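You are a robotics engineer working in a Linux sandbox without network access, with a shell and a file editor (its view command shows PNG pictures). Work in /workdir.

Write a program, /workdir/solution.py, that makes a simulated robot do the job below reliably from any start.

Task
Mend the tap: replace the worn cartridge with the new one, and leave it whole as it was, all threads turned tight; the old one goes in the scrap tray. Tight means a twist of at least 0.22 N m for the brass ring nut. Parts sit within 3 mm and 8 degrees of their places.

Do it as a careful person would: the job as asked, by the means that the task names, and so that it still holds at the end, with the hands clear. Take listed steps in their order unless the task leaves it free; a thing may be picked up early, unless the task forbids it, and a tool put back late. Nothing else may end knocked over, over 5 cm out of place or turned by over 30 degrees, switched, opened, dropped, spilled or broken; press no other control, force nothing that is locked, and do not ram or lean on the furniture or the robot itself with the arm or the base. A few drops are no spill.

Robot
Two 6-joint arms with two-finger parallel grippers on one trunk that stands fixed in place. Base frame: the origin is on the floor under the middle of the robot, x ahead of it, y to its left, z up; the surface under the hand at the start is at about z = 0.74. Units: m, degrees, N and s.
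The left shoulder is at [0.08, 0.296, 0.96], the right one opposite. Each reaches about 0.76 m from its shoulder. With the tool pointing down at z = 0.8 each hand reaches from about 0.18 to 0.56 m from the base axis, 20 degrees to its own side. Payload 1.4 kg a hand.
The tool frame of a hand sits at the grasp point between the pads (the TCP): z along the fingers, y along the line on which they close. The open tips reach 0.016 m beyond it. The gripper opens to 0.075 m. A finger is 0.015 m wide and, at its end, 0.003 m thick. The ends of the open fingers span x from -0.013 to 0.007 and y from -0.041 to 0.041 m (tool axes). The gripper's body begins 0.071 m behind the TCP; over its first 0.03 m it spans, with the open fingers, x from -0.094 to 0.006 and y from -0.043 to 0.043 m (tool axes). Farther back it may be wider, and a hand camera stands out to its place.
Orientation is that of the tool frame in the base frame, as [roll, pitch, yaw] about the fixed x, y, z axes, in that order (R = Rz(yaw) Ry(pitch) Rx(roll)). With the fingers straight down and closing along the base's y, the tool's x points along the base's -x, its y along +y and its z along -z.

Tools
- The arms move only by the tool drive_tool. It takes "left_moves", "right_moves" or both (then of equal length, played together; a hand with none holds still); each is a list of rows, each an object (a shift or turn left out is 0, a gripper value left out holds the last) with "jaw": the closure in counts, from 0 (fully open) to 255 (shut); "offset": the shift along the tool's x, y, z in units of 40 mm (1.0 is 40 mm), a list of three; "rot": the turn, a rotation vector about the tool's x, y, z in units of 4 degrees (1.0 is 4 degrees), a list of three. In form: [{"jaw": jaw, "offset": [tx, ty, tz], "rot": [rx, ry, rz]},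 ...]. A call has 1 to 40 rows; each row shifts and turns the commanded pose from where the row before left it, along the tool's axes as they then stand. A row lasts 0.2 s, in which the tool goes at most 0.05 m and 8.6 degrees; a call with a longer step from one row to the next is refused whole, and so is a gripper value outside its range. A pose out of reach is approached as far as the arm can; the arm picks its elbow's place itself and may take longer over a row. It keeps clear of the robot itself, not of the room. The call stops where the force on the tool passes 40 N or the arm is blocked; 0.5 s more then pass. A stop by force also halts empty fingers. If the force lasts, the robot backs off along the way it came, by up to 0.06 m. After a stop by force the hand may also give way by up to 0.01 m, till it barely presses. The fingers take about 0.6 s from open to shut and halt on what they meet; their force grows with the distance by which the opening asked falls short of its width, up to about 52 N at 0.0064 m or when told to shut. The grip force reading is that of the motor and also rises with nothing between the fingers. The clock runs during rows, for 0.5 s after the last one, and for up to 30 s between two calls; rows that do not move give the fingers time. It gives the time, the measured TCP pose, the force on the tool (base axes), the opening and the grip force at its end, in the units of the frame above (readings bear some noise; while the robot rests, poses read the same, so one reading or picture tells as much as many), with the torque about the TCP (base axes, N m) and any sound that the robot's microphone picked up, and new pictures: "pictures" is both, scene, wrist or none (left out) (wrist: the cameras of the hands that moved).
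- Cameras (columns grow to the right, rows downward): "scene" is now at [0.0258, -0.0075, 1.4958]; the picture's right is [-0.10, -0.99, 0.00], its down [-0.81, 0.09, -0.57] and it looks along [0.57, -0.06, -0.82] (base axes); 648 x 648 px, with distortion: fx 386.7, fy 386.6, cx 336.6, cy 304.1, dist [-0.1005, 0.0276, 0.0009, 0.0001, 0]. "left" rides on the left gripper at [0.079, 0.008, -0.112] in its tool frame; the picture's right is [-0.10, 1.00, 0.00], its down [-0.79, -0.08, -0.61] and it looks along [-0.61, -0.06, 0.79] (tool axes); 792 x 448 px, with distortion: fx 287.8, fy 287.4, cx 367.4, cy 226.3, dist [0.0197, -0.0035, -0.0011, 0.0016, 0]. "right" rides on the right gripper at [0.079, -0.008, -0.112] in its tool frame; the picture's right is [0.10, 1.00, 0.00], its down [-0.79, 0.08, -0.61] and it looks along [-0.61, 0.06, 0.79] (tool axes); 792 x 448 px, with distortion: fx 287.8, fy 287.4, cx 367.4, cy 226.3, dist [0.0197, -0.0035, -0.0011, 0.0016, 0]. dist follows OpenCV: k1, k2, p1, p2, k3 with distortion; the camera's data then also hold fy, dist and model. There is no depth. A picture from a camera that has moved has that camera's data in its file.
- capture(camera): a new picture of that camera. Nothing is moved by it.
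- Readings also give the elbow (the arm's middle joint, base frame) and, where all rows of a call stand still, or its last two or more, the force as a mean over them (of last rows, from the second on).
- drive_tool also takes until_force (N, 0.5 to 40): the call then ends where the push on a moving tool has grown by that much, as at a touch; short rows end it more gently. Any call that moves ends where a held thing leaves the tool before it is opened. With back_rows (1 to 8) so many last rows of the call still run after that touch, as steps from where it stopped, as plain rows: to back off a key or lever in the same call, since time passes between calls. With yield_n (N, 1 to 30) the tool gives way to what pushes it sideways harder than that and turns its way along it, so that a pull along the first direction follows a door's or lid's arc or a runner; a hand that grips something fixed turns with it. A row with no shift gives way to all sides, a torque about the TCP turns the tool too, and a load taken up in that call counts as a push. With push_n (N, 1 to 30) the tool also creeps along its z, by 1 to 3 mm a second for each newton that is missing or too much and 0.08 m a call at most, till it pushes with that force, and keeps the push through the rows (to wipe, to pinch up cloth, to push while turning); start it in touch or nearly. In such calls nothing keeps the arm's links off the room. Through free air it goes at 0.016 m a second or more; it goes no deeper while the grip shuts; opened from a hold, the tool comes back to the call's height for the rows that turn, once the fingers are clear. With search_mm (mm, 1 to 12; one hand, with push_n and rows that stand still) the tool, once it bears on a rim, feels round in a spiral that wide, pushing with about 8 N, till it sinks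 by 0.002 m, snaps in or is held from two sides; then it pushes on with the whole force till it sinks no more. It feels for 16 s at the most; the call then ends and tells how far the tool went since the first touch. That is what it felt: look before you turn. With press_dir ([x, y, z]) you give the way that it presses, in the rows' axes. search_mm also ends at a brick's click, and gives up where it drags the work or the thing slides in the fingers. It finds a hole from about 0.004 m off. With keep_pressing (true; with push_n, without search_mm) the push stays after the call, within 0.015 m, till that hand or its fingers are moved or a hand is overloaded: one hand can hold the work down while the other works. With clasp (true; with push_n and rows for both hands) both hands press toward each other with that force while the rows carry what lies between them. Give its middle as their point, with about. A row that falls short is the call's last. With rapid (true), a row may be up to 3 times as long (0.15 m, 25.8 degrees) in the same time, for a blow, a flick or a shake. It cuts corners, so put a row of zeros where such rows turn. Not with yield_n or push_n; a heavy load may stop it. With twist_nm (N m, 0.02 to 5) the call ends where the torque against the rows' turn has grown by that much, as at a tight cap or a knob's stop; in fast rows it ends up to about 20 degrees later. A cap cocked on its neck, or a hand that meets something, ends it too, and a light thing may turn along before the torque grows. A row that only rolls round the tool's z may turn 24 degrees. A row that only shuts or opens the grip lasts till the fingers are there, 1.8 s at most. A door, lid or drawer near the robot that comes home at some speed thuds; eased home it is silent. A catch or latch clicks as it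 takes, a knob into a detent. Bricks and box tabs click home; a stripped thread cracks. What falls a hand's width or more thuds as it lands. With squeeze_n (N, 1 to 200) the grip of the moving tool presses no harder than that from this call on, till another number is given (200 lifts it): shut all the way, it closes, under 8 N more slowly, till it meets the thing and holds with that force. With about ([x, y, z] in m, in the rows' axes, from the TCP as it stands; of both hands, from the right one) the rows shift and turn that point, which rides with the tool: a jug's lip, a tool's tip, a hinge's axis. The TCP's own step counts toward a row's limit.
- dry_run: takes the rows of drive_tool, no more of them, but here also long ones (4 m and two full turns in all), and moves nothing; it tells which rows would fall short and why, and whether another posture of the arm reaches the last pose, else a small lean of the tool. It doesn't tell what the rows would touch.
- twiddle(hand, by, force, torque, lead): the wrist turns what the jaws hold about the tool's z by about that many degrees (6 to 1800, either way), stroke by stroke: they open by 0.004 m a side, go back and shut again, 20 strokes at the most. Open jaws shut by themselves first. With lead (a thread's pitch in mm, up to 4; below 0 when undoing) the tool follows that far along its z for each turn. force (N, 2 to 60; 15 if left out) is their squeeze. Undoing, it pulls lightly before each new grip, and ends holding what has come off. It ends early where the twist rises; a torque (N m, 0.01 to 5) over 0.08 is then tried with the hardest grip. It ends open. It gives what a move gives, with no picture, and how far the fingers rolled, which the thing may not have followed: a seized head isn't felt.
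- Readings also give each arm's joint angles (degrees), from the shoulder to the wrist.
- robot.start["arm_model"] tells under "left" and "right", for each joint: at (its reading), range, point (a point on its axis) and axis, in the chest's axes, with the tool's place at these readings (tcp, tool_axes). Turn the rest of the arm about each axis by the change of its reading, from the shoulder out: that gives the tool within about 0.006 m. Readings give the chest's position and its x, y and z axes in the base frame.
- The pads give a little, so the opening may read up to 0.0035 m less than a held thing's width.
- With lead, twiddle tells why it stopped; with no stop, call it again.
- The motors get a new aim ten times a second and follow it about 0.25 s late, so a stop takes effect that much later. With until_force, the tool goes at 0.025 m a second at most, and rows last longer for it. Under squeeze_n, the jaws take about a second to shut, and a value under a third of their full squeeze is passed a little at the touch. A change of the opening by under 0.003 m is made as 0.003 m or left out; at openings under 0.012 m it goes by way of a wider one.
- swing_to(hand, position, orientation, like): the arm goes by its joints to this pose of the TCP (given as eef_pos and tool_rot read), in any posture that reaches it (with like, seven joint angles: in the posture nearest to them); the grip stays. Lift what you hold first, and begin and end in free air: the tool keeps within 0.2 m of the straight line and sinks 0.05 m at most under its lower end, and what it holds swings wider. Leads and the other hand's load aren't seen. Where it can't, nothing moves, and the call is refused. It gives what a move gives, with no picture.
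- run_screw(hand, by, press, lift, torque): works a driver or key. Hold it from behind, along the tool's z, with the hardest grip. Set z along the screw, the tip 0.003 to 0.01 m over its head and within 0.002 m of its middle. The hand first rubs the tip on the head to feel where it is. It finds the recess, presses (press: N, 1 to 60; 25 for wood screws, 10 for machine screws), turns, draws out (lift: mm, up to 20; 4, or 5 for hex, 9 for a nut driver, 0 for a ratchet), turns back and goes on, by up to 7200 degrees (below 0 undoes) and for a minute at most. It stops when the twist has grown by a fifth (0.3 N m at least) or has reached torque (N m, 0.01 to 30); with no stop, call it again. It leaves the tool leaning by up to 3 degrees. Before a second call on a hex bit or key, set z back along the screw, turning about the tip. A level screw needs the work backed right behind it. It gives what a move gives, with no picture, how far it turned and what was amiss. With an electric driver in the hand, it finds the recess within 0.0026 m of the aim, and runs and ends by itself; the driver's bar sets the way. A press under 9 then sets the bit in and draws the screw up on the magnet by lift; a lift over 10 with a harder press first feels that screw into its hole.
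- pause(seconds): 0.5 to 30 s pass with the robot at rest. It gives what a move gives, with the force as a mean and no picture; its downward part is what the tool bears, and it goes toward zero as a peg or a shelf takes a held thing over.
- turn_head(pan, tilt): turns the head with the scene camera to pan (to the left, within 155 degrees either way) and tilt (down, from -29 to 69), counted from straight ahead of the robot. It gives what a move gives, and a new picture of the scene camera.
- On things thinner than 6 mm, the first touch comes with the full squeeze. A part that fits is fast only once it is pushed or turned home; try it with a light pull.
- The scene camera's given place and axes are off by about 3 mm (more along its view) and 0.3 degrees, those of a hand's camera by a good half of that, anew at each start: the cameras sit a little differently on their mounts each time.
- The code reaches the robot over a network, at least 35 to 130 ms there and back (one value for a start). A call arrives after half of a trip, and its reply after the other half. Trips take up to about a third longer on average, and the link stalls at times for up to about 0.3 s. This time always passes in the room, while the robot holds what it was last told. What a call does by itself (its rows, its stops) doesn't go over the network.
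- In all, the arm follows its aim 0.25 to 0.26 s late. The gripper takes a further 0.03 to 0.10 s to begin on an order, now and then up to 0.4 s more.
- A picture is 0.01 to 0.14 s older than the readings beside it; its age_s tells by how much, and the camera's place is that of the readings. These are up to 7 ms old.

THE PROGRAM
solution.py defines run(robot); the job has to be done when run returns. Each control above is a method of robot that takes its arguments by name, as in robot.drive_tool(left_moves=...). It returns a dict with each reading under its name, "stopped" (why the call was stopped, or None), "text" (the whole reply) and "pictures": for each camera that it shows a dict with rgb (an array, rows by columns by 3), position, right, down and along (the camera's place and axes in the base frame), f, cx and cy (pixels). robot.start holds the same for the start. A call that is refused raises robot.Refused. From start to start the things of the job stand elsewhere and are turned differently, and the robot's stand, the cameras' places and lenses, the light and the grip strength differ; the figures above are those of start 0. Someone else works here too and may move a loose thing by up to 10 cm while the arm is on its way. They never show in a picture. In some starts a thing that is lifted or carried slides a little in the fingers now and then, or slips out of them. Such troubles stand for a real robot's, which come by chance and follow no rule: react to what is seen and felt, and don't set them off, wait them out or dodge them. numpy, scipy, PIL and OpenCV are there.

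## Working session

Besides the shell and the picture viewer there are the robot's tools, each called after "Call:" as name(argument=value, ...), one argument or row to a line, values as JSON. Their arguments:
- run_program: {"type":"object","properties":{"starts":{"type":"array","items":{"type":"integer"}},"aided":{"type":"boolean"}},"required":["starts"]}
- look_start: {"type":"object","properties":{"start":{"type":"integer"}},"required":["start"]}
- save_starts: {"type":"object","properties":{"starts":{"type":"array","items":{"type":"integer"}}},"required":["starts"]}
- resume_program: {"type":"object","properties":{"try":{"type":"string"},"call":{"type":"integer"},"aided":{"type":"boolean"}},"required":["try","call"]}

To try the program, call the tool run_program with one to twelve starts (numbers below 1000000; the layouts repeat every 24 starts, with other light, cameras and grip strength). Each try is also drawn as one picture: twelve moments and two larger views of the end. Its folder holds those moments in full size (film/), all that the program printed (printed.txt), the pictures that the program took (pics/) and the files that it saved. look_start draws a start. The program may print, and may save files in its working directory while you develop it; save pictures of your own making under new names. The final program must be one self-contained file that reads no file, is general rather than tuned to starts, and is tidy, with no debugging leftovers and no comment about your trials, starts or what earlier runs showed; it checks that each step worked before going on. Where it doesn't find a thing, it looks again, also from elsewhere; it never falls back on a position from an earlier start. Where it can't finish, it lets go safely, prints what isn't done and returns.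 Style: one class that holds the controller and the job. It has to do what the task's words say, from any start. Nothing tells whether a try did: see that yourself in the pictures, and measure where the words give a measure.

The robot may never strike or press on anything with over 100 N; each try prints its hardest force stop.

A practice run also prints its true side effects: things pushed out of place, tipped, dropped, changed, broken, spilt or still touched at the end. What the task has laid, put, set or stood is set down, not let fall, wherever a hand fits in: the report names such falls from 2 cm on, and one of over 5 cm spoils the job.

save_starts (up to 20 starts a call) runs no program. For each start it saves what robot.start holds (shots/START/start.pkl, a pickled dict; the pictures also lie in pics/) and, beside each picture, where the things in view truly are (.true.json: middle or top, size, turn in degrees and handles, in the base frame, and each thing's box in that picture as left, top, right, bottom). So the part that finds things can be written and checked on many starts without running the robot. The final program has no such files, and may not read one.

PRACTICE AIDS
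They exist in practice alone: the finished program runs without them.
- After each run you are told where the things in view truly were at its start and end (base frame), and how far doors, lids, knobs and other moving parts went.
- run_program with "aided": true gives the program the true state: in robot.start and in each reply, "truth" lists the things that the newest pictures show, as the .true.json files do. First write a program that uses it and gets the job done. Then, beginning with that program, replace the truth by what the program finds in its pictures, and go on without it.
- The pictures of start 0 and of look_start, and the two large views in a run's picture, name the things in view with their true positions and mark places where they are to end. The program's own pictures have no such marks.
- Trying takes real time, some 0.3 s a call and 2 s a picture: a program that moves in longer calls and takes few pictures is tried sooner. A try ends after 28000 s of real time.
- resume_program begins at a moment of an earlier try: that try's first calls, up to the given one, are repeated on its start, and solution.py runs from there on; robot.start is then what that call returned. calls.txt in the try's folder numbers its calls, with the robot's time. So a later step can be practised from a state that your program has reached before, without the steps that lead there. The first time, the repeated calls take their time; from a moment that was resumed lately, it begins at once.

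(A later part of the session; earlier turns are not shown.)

View /tmp/m0.png

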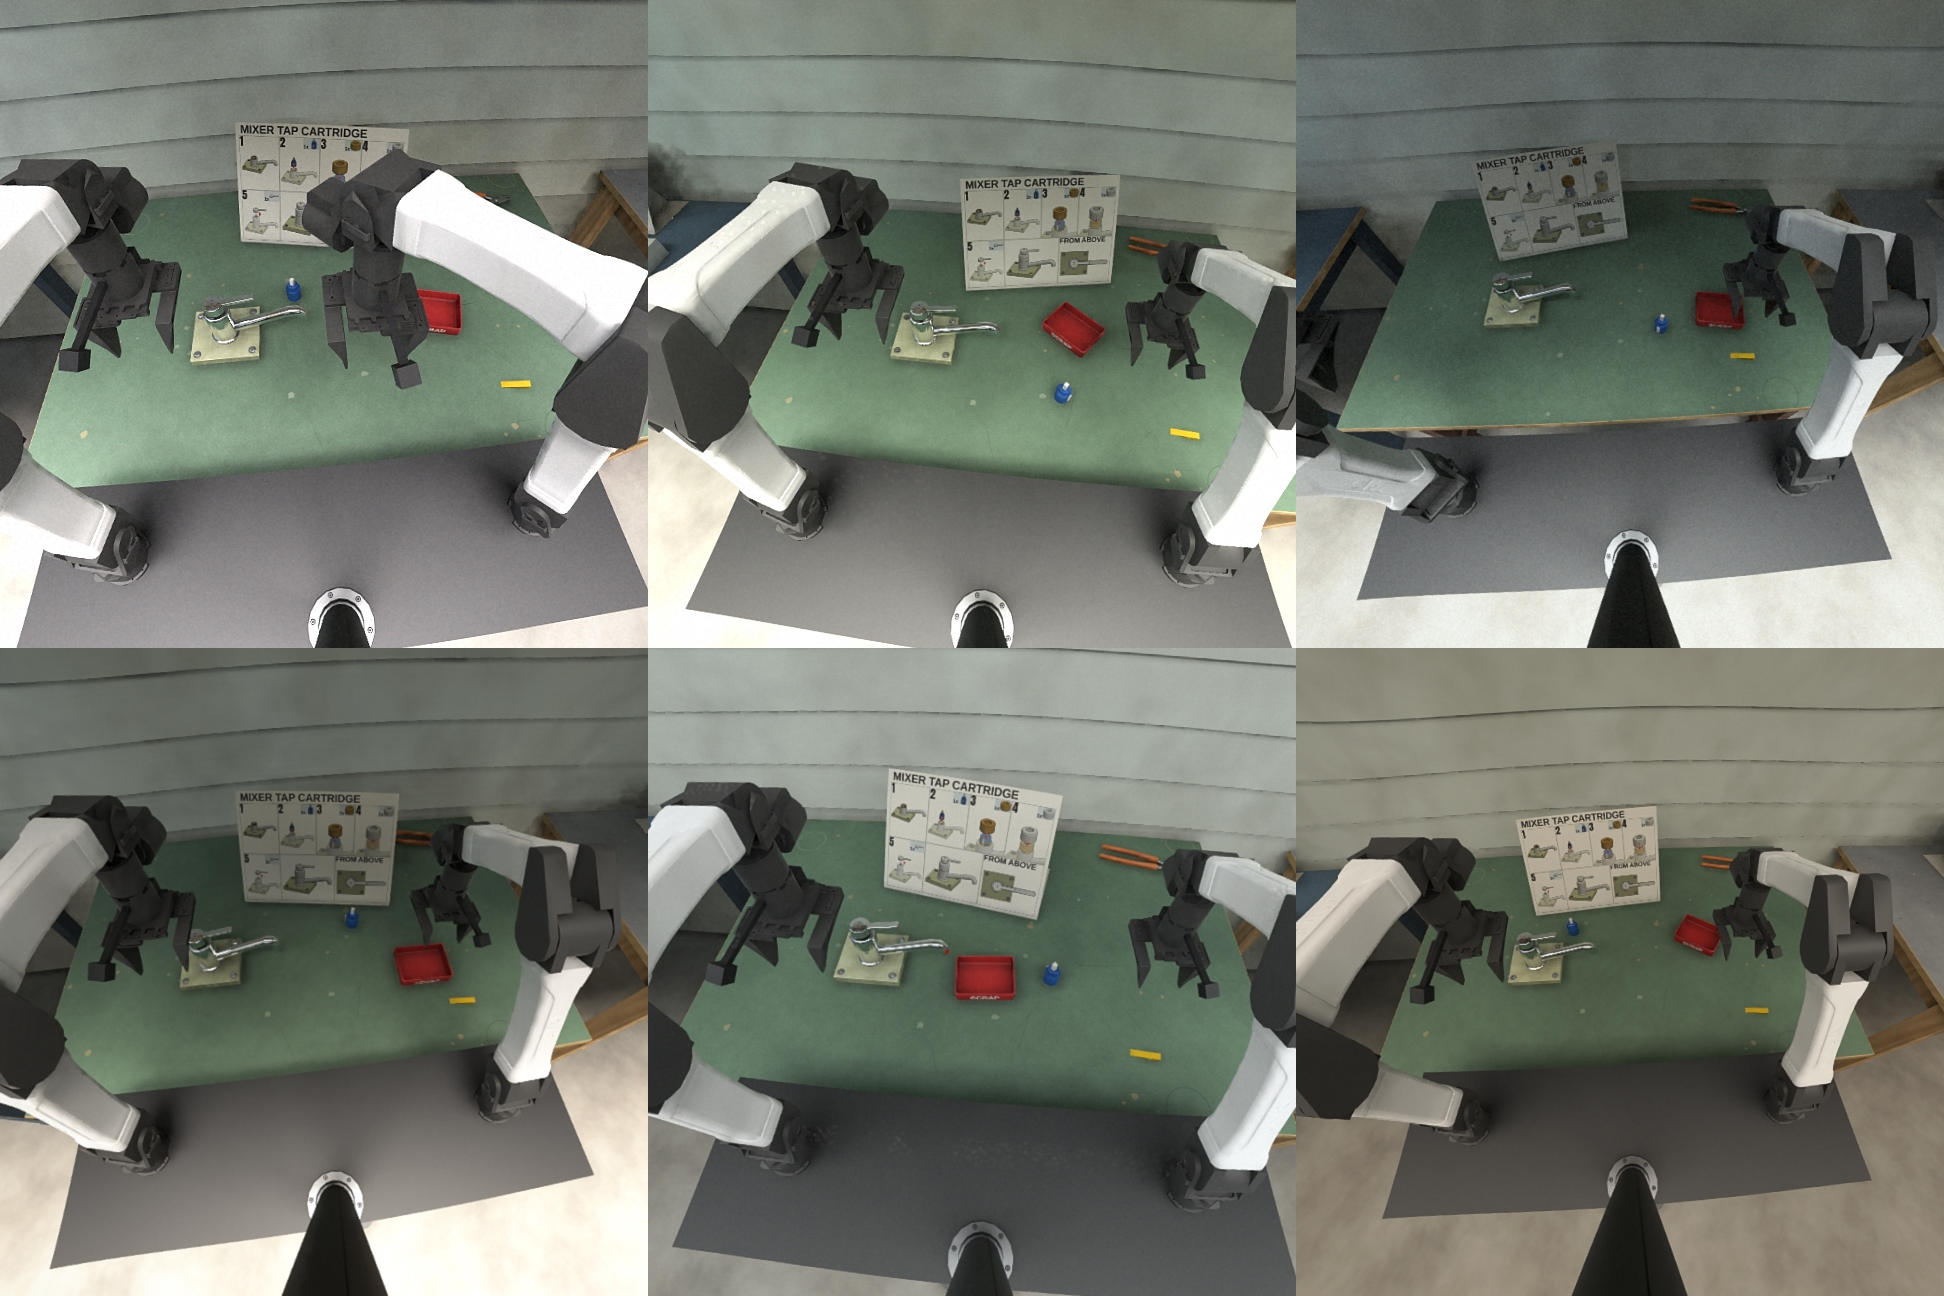

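View /tmp/m1.png

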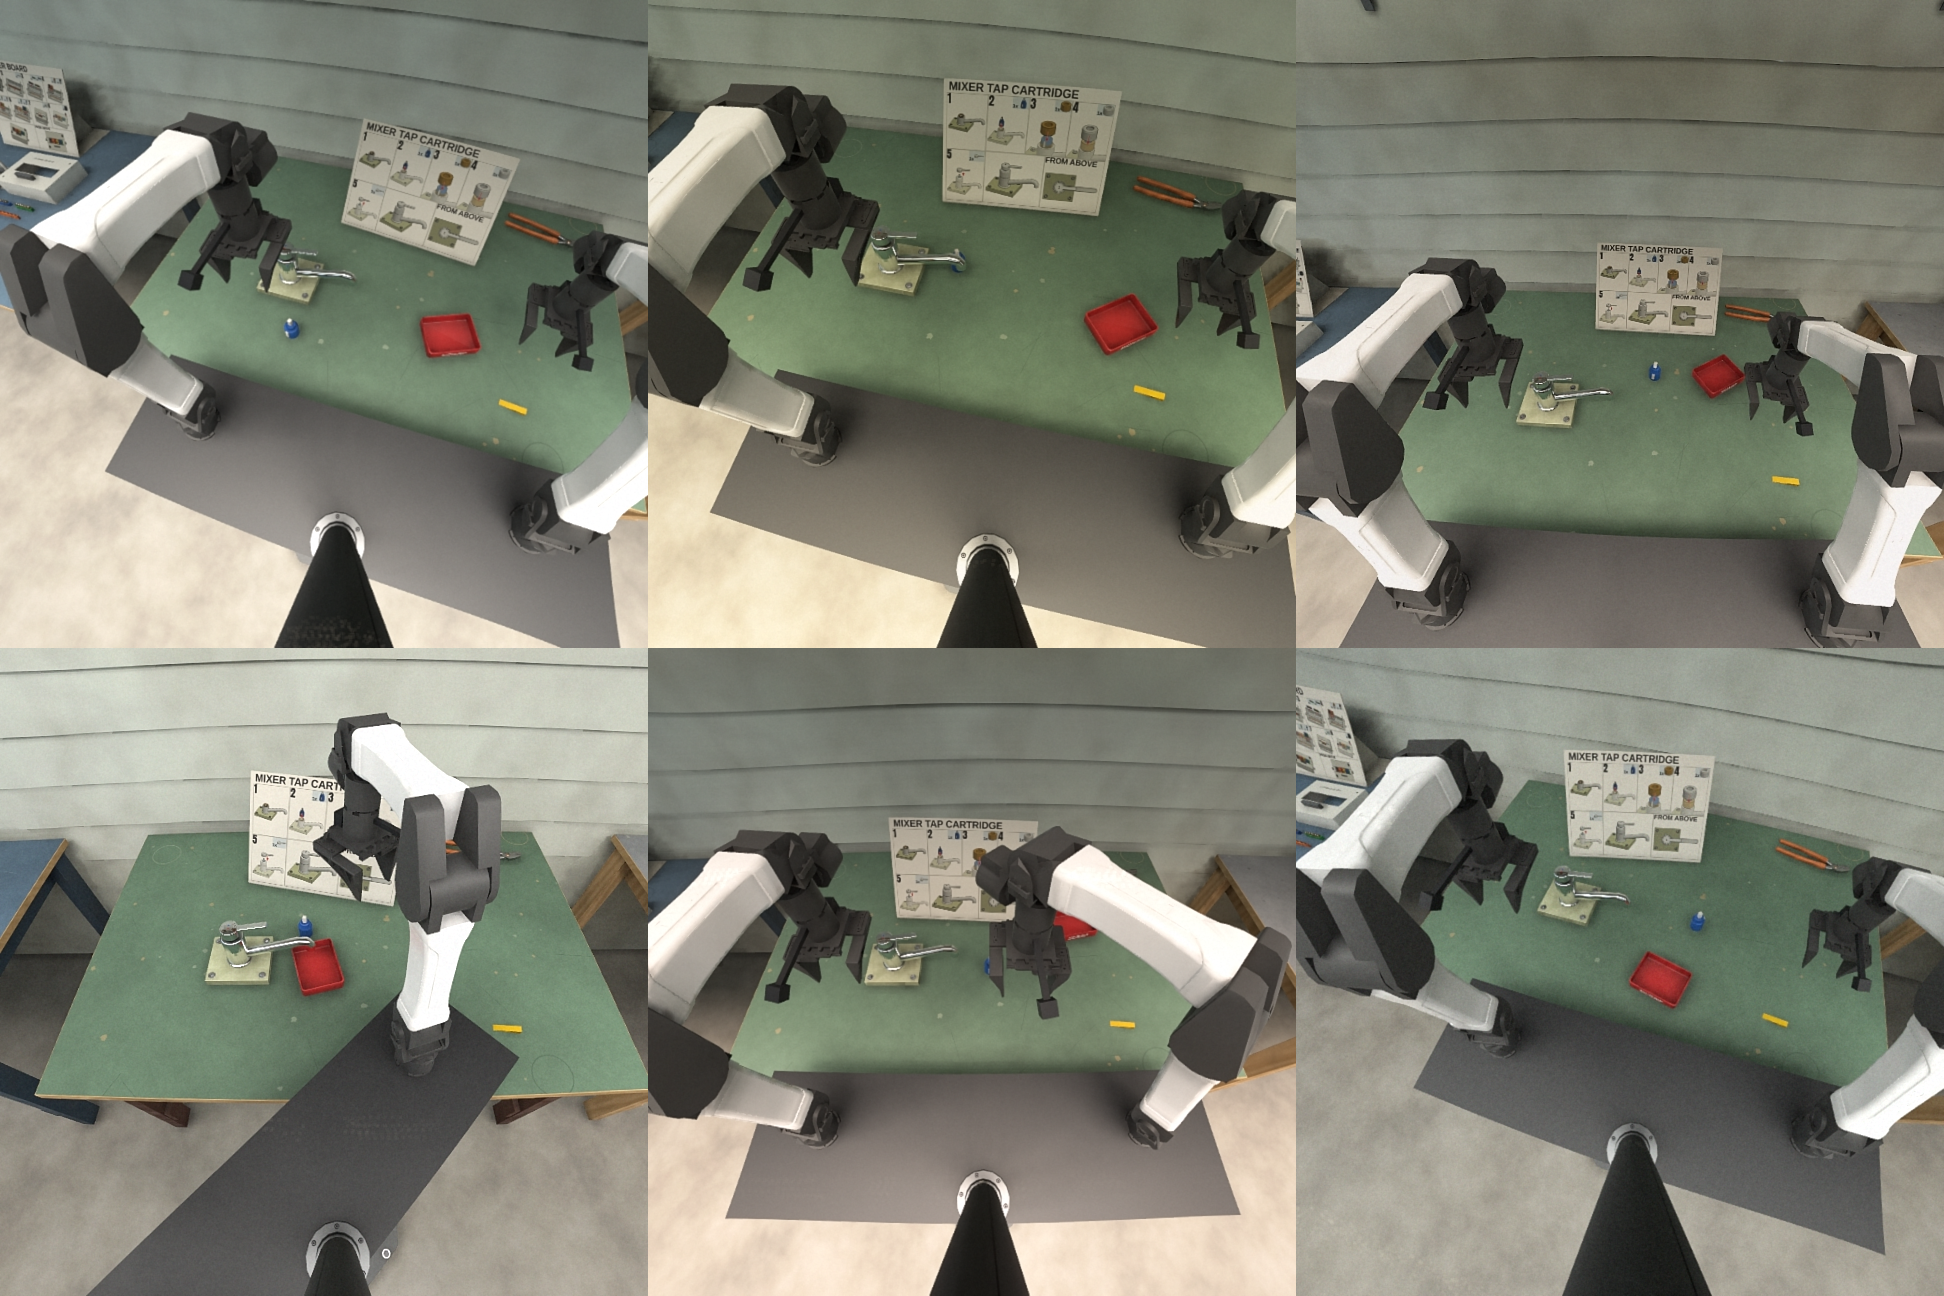

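View /tmp/m2.png

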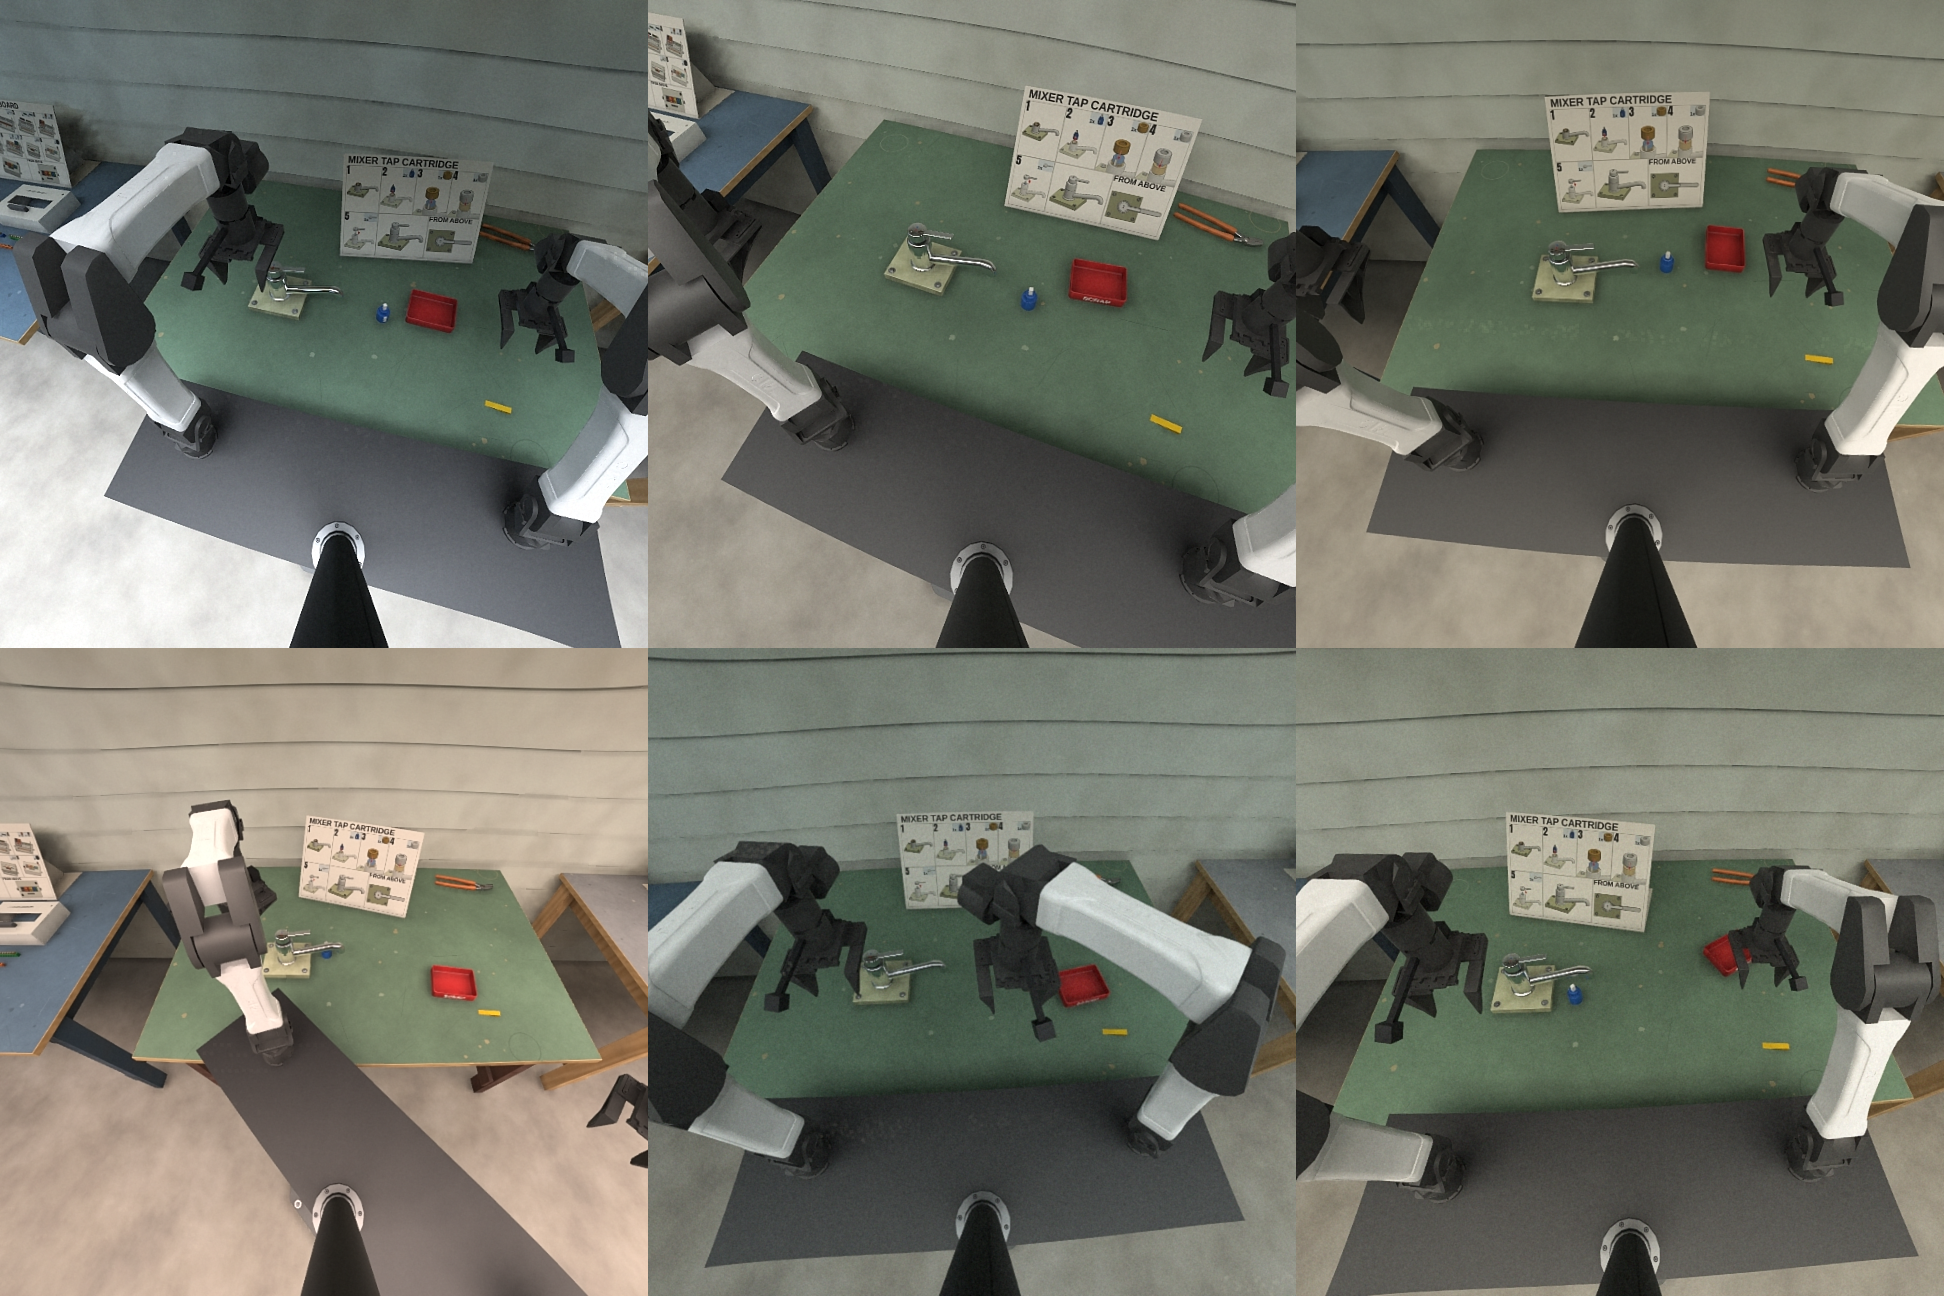

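```bash
mkdir -p /workdir/dev && cd /workdir/dev && cat > base.py <<'EOF'
import numpy as np, cv2, pickle, time
from scipy.spatial.transform import Rotation as Rot
np.set_printoptions(precision=4, suppress=True, linewidth=160)
def rpy(a): return Rot.from_euler('xyz', a, degrees=True).as_matrix()
def down(yaw): return rpy([180,0,180+yaw])
class B:
    def __init__(s, robot):
        s.r=robot; s.last=robot.start; s.jaw={'left':0,'right':0}
    def pose(s,h): return np.array(s.last[h+'_eef_pos']), rpy(s.last[h+'_tool_rot'])
    def rows(s,p0,R0,p,R,v=0.03,w=7,jaw=None):
        rv=Rot.from_matrix(R0.T@R).as_rotvec()
        n=int(max(1,np.ceil(np.linalg.norm(p-p0)/v),np.ceil(np.degrees(np.linalg.norm(rv))/w)))
        out=[]
        for i in range(n):
            Ri=R0@Rot.from_rotvec(rv*i/n).as_matrix()
            row={'offset':list(map(float,Ri.T@(p-p0)/n/0.04)),'rot':list(map(float,np.degrees(rv)/n/4))}
            if jaw is not None: row['jaw']=jaw
            out.append(row)
        return out
    def drive(s,h,rows,**k):
        s.last=s.r.drive_tool(**{h+'_moves':rows},**k); return s.last
    def go(s,h,p,R,v=0.03,w=7,jaw=None,**k):
        p0,R0=s.pose(h); p=np.array(p,float)
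        rows=s.rows(p0,R0,p,R,v,w,jaw)
        while len(rows)>40:
            s.drive(h,rows[:40]); rows=rows[40:]
        o=s.drive(h,rows,**k)
        p1,R1=s.pose(h)
        print('go',h,p,'err mm',(p1-p)*1e3,'deg',np.degrees(Rot.from_matrix(R1@R.T).as_rotvec()),'F',o[h+'_ft_force'],o['stopped'],'t',o['time_s'])
        return o
EOF
cat > e1.py <<'EOF'
def run(robot):
    b=B(robot)
    print([m for m in dir(robot) if not m.startswith('_')])
    print(robot.start.get('truth'))
    o=b.go('right',[0.42,-0.25,1.0],down(0))
    print(o['text'])
    for i in range(3):
        o=b.drive('right',[{}]); print(b.pose('right')[0], o['right_tool_rot'])
    Rf=Rot.from_euler('y',-55,degrees=True).as_matrix()@down(0)
    for y in (-0.16,-0.06,0.04):
        for z in (1.03,0.96):
            b.go('right',[0.66,y,z],Rf,pictures='wrist')
    b.go('right',[0.5,-0.128,0.95],down(0))
    b.go('right',[0.56,-0.128,0.86],down(0),pictures='wrist')
    b.go('right',[0.574,-0.128,0.835],down(0),pictures='wrist')
    b.go('right',[0.574,-0.128,0.835],down(60),pictures='wrist')
    b.go('right',[0.574,-0.128,0.835],down(-60),pictures='wrist')
    b.go('left',[0.42,0.25,0.95],down(0),pictures='wrist')
    b.go('left',[0.49,0.25,0.92],down(0),pictures='wrist')
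    b.go('left',[0.49,0.25,0.92],down(60),pictures='wrist')
    o=b.go('left',[0.49,0.25,0.92],down(-60),pictures='both')
    print(o['text']); print(o.get('truth'))
EOF
cat > mk.sh <<'EOF'
#!/bin/bash
cd /workdir/dev; cat "$@" > ../solution.py
EOF
chmod +x mk.sh; ./mk.sh base.py e1.py
```

```text
(no output)
```

Call:
run_program(
  starts=[3],
  aided=true,
)

```text
start 3: the program ran to its end; ended at 27 s after 19 calls; force stops 0; side effects: none; picture: runs/003_start3/film.png
truly, at the start (base frame, m): new cartridge middle [0.574, -0.128, 0.773], turned 159.0 degrees; chrome dome middle [0.49, 0.25, 0.832], turned -90.0 degrees; tap lever middle [0.49, 0.218, 0.871], turned -90.0 degrees; scrap tray top [0.412, -0.284, 0.744], turned -91.0 degrees; scrap tray middle [0.412, -0.284, 0.755], turned -91.0 degrees; 60 mm tile wedge middle [0.305, -0.36, 0.746], turned -99.0 degrees; leaflet middle [0.752, -0.056, 0.873], turned -100.0 degrees
truly, at the end (base frame, m): new cartridge middle [0.574, -0.128, 0.773], turned 159.0 degrees; chrome dome middle [0.49, 0.25, 0.832], turned -90.0 degrees; tap lever middle [0.49, 0.218, 0.871], turned -90.0 degrees; leaflet middle [0.752, -0.056, 0.873], turned -100.0 degrees; scrap tray middle [0.412, -0.284, 0.755], turned -91.0 degrees
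g [ -0.0413 -52.4008  -0.5133] F [2.8, 0.8, -0.2] None t 13.3
go right [ 0.56  -0.128  0.86 ] err mm [ 80.5  86.1 101.6] deg [ -0.4266 -48.9001  -0.1195] F [3.9, 1.7, 0.1] None t 14.1
go right [ 0.574 -0.128  0.835] err mm [ 61.   78.3 115.2] deg [ -0.5024 -45.8014   0.0987] F [5.2, 2.4, -0.3] None t 14.9
go right [ 0.574 -0.128  0.835] err mm [ 50.9  68.9 112.1] deg [ 21.6259 -36.552  -49.3651] F [-2.0, -1.2, 2.3] None t 16.0
go right [ 0.574 -0.128  0.835] err mm [ 49.5  67.4 111.5] deg [-20.6082 -37.6     63.1298] F [-0.7, -0.4, 0.4] None t 16.8
go left [0.42 0.25 0.95] err mm [-4.4 -0.1  0.8] deg [ 0.2002 -0.0997  0.2002] F [-6.9, 0.4, -2.7] None t 18.4
go left [0.49 0.25 0.92] err mm [21.  -3.3 -1.8] deg [-0.4085 -4.9993 -0.2173] F [-10.7, 0.9, -4.3] None t 19.6
go left [0.49 0.25 0.92] err mm [-10.1   2.2  -3.5] deg [ 0.3958  4.0521 -0.5547] F [8.0, -0.6, 1.0] None t 22.0
go left [0.49 0.25 0.92] err mm [-6.4  3.5  0.4] deg [0.2341 1.765  1.2133] F [-2.4, 0.9, -1.5] None t 26.5
time_s: 26.5
left_eef_pos: [0.4836, 0.2535, 0.9204]
left_tool_rot: [-178.6, -1.1, 121.2]
left_ft_force: [-2.4, 0.9, -1.5]
left_wrist_torque: [0.07, -0.07, 0.04]
left_width: 0.0749
left_finger_force: 0.1
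left_joint angles: [10.6, 46.0, 0.0, 54.0, 81.7, 89.9, -48.2]
left_elbow: [0.266, 0.261, 1.1431]
right_eef_pos: [0.6219, -0.062, 0.9403]
right_tool_rot: [-178.1, 39.6, -173.2]
right_ft_force: [0.1, 0.1, 0.2]
right_wrist_torque: [-0.04, 0.01, 0.02]
right_width: 0.0749
right_finger_force: 0.1
right_joint angles: [25.6, 67.9, 0.0, 13.6, 61.0, 103.8, 14.8]
right_elbow: [0.299, -0.185, 1.0591]
left joints allow a turn about the tool's z of: [70.0, -170.0]
chest position: [-0.0001, 0.0001, 0.9601]
chest axes: [[1.0, 0.0, 0.0], [0.0, 1.0, 0.0], [0.0, 0.0, 1.0]]
head pan, tilt: [-7.4, 57.9]
[{'name': 'new cartridge', 'centre': [0.574, -0.128, 0.773], 'size': [0.035, 0.037, 0.066], 'yaw': 159.0, 'tilt': 0, 'foot_top_z': [0.74, 0.806]}, {'name': 'chrome dome', 'centre': [0.49, 0.25, 0.832], 'size': [0.054, 0.054, 0.034], 'yaw': -90.0, 'tilt': 0, 'foot_top_z': [0.815, 0.849]}, {'name': 'tap lever', 'centre': [0.49, 0.218, 0.871], 'size': [0.107, 0.042, 0.033], 'yaw': -90.0, 'tilt': 0, 'foot_top_z': [0.854, 0.888]}, {'name': 'leaflet', 'centre': [0.752, -0.056, 0.873], 'size': [0.42, 0.193, 0.265], 'yaw': -100.0, 'tilt': 0, 'foot_top_z': [0.74, 1.005]}, {'name': 'scrap tray', 'centre': [0.412, -0.284, 0.755], 'size': [0.13, 0.1, 0.03], 'yaw': -91.0, 'tilt': 0, 'foot_top_z': [0.74, 0.77]}]
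```

```bash
cd /workdir; ls runs/003_start3 runs/003_start3/pics; head -40 runs/003_start3/printed.txt | cut -c1-300; cat runs/003_start3/calls.txt | cut -c1-250
```

```text
runs/003_start3:
calls.txt
film
film.png
pics
printed.txt
solution.py

runs/003_start3/pics:
000_left.json
000_left.png
000_right.json
000_right.png
000_scene.json
000_scene.png
005_right.json
005_right.png
007_right.json
007_right.png
008_right.json
008_right.png
009_right.json
009_right.png
010_right.json
010_right.png
012_right.json
012_right.png
014_right.json
014_right.png
015_right.json
015_right.png
016_right.json
016_right.png
017_right.json
017_right.png
019_left.json
019_left.png
020_left.json
020_left.png
021_left.json
021_left.png
023_left.json
023_left.png
023_scene.json
023_scene.png
['Refused', 'start']
[{'name': 'new cartridge', 'centre': [0.574, -0.128, 0.773], 'size': [0.035, 0.037, 0.066], 'yaw': 159.0, 'tilt': 0, 'foot_top_z': [0.74, 0.806]}, {'name': 'chrome dome', 'centre': [0.49, 0.25, 0.832], 'size': [0.054, 0.054, 0.034], 'yaw': -90.0, 'tilt': 0, 'foot_top_z': [0.815, 0.849]}, {'name': 't
go right [ 0.42 -0.25  1.  ] err mm [-3.1 -3.6 -2.4] deg [-0.1996 -0.5002  0.0991] F [-5.6, -1.5, -4.2] None t 1.7
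time_s: 1.7
left_eef_pos: [0.3218, 0.2345, 1.0267]
left_tool_rot: [179.9, 1.2, -180.0]
left_ft_force: [-0.2, 0.0, 0.4]
left_wrist_torque: [-0.01, -0.03, 0.0]
left_width: 0.0749
left_finger_force: 0.1
left_joint angles: [12.3, 8.7, 0.0, 84.4, 85.8, 90.4, 12.3]
left_elbow: [0.119, 0.287, 1.2211]
right_eef_pos: [0.4169, -0.2536, 0.9976]
right_tool_rot: [-179.8, 0.5, -179.9]
right_ft_force: [-5.6, -1.5, -4.2]
right_wrist_torque: [0.0, -0.11, 0.05]
right_width: 0.0749
right_finger_force: 0.0
right_joint angles: [6.7, 30.7, 0.0, 61.4, 87.5, 90.3, 6.6]
right_elbow: [0.2138, -0.282, 1.187]
right hand out of reach, approached as far as the arm can: row 5 (row 5: joint 4 at its end (1 is at the shoulder); short by 0.004 m and 0.0 degrees)
right joints allow a turn about the tool's z of: [110.0, -130.0]
chest position: [-0.0001, 0.0001, 0.9601]
chest axes: [[1.0, 0.0, 0.0], [0.0, 1.0, 0.0], [0.0, 0.0, 1.0]]
head pan, tilt: [-7.4, 57.9]
[ 0.417  -0.2535  0.9977] [-179.8, 0.6, -179.9]
[ 0.417  -0.2535  0.9977] [-179.8, 0.6, -179.9]
[ 0.4171 -0.2534  0.9977] [-179.8, 0.6, -179.9]
go right [ 0.66 -0.16  1.03] err mm [-3.3 -2.  -0.4] deg [ 0.6518  1.1937 -0.2055] F [-7.3, -2.7, -2.3] None t 6.5
go right [ 0.66 -0.16  0.96] err mm [ 4.8  1.5 -5.6] deg [ 0.1159  0.2997 -0.1365] F [6.8, 1.2, 0.9] None t 7.7
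go right [ 0.66 -0.06  1.03] err mm [-2.2 -9.4 -3.9] deg [-0.4947 -1.1065  0.7578] F [-4.7, -2.8, -1.0] None t 9.3
go right [ 0.66 -0.06  0.96] err mm [  2.5  -1.2 -10.6] deg [-0.5255  0.7972 -0.1336] F [10.4, 4.5, 2.6] None t 10.6
go right [0.66 0.04 1.03] err mm [  0.  -76.7 -54.2] deg [-0.1147 -0.0001 -0.0638] F [-5.2, -2.9, -1.3] None t 11.7
go right [0.66 0.04 0.96] err mm [ -0.1 -73.1  22. ] deg [ 0.2812 -0.7012 -0.0887] F [-3.3, -2.3, 1.1] None t 12.5
go right [ 0.5   -0.128  0.95 ] err mm [150.1  90.6  21.8] deg [ -0.0413 -52.4008  -0.5133] F [2.8, 0.8, -0.2] None t 13.3
go right [ 0.56  -0.128  0.86 ] err mm [ 80.5  86.1 101.6] deg [ -0.4266 -48.9001  -0.1195] F [3.9, 1.7, 0.1] None t 14.1
go right [ 0.574 -0.128  0.835] err mm [ 61.   78.3 115.2] deg [ -0.5024 -45.8014   0.0987] F [5.2, 2.4, -0.3] None t 14.9
go right [ 0.574 -0.128  0.835] err mm [ 50.9  68.9 112.1] deg [ 21.6259 -36.552  -49.3651] F [-2.0, -1.2, 2.3] None t 16.0
go right [ 0.574 -0.128  0.835] err mm [ 49.5  67.4 111.5] deg [-20.6082 -37.6     63.1298] F [-0.7, -0.4, 0.4] None t 16.8
go left [0.42 0.25 0.95] err mm [-4.4 -0.1  0.8] deg [ 0.2002 -0.0997  0.2002] F [-6.9, 0.4, -2.7] None t 18.4
1 1.7 s drive_tool
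2 2.5 s drive_tool
3 3.3 s drive_tool
4 4.1 s drive_tool
5 6.5 s drive_tool
6 7.7 s drive_tool
7 9.3 s drive_tool
8 10.6 s drive_tool
9 11.7 s drive_tool
10 12.5 s drive_tool
11 13.3 s drive_tool
12 14.1 s drive_tool
13 14.9 s drive_tool
14 16.0 s drive_tool
15 16.8 s drive_tool
16 18.4 s drive_tool
17 19.6 s drive_tool
18 22.0 s drive_tool
19 26.5 s drive_tool
```

```bash
cd /workdir; cat > dev/mont.py <<'EOF'
import sys
from PIL import Image
# usage: mont.py out cols scale [crop l,t,r,b|-] rot files...
out=sys.argv[1]; cols=int(sys.argv[2]); sc=float(sys.argv[3]); crop=sys.argv[4]; rot=int(sys.argv[5])
ims=[]
from PIL import ImageDraw
for f in sys.argv[6:]:
    im=Image.open(f).convert('RGB')
    if crop!='-': im=im.crop(tuple(map(int,crop.split(','))))
    im=im.resize((int(im.width*sc),int(im.height*sc)),Image.BICUBIC)
    if rot: im=im.rotate(rot)
    ImageDraw.Draw(im).text((2,2),f.split('/')[-1][:-4],fill=(255,255,0))
    ims.append(im)
w=max(i.width for i in ims);h=max(i.height for i in ims)
W=Image.new('RGB',(w*cols,h*((len(ims)+cols-1)//cols)))
for i,im in enumerate(ims): W.paste(im,((i%cols)*w,(i//cols)*h))
W.save(out)
EOF
P=runs/003_start3/pics; python3 dev/mont.py /tmp/a.png 2 1.3 50,0,750,300 180 $P/005_right.png $P/007_right.png $P/008_right.png $P/009_right.png $P/010_right.png $P/012_right.png
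```

```text
(no output)
```

View /tmp/a.png

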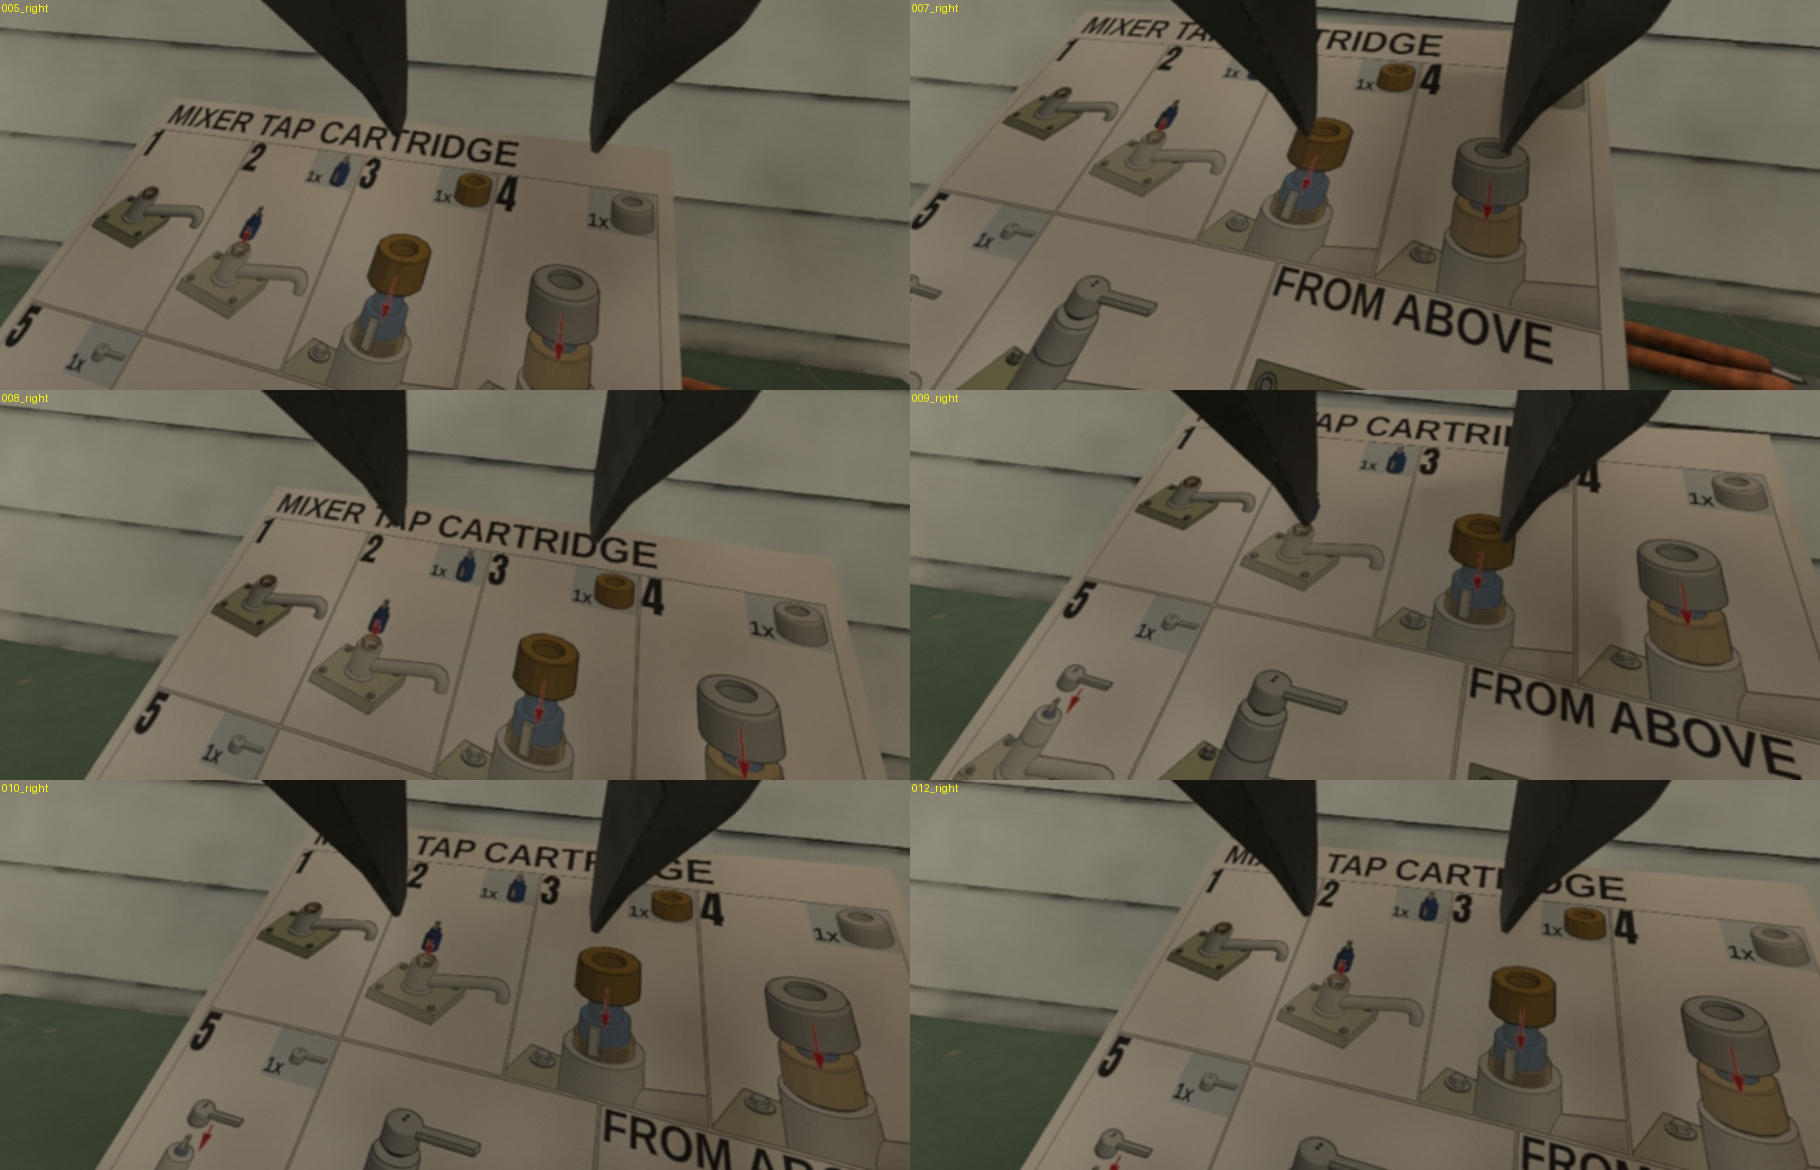

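```bash
cd /workdir; P=runs/003_start3/pics; python3 dev/mont.py /tmp/a.png 2 2 170,90,600,370 180 $P/019_left.png $P/020_left.png $P/021_left.png $P/023_left.png; python3 - <<'EOF'
import json,pickle
for s in range(24):
    for c in ['scene','left','right']:
        for t in json.load(open(f'/workdir/shots/{s}/pics/000_{c}.true.json'))['things']:
            if t['name'] not in('new cartridge','chrome dome','tap lever','scrap tray','60 mm tile wedge','leaflet'): print(s,c,t)
EOF
```

```text
9 scene {'name': 'worn cartridge', 'centre': [0.522, -0.24, 0.838], 'size': [0.035, 0.037, 0.066], 'yaw': -135.0, 'tilt': 0, 'foot_top_z': [0.805, 0.871]}
9 left {'name': 'worn cartridge', 'centre': [0.522, -0.24, 0.838], 'size': [0.035, 0.037, 0.066], 'yaw': -135.0, 'tilt': 0, 'foot_top_z': [0.805, 0.871], 'box': [44, 315, 62, 322]}
9 right {'name': 'worn cartridge', 'centre': [0.522, -0.24, 0.838], 'size': [0.035, 0.037, 0.066], 'yaw': -135.0, 'tilt': 0, 'foot_top_z': [0.805, 0.871]}
```

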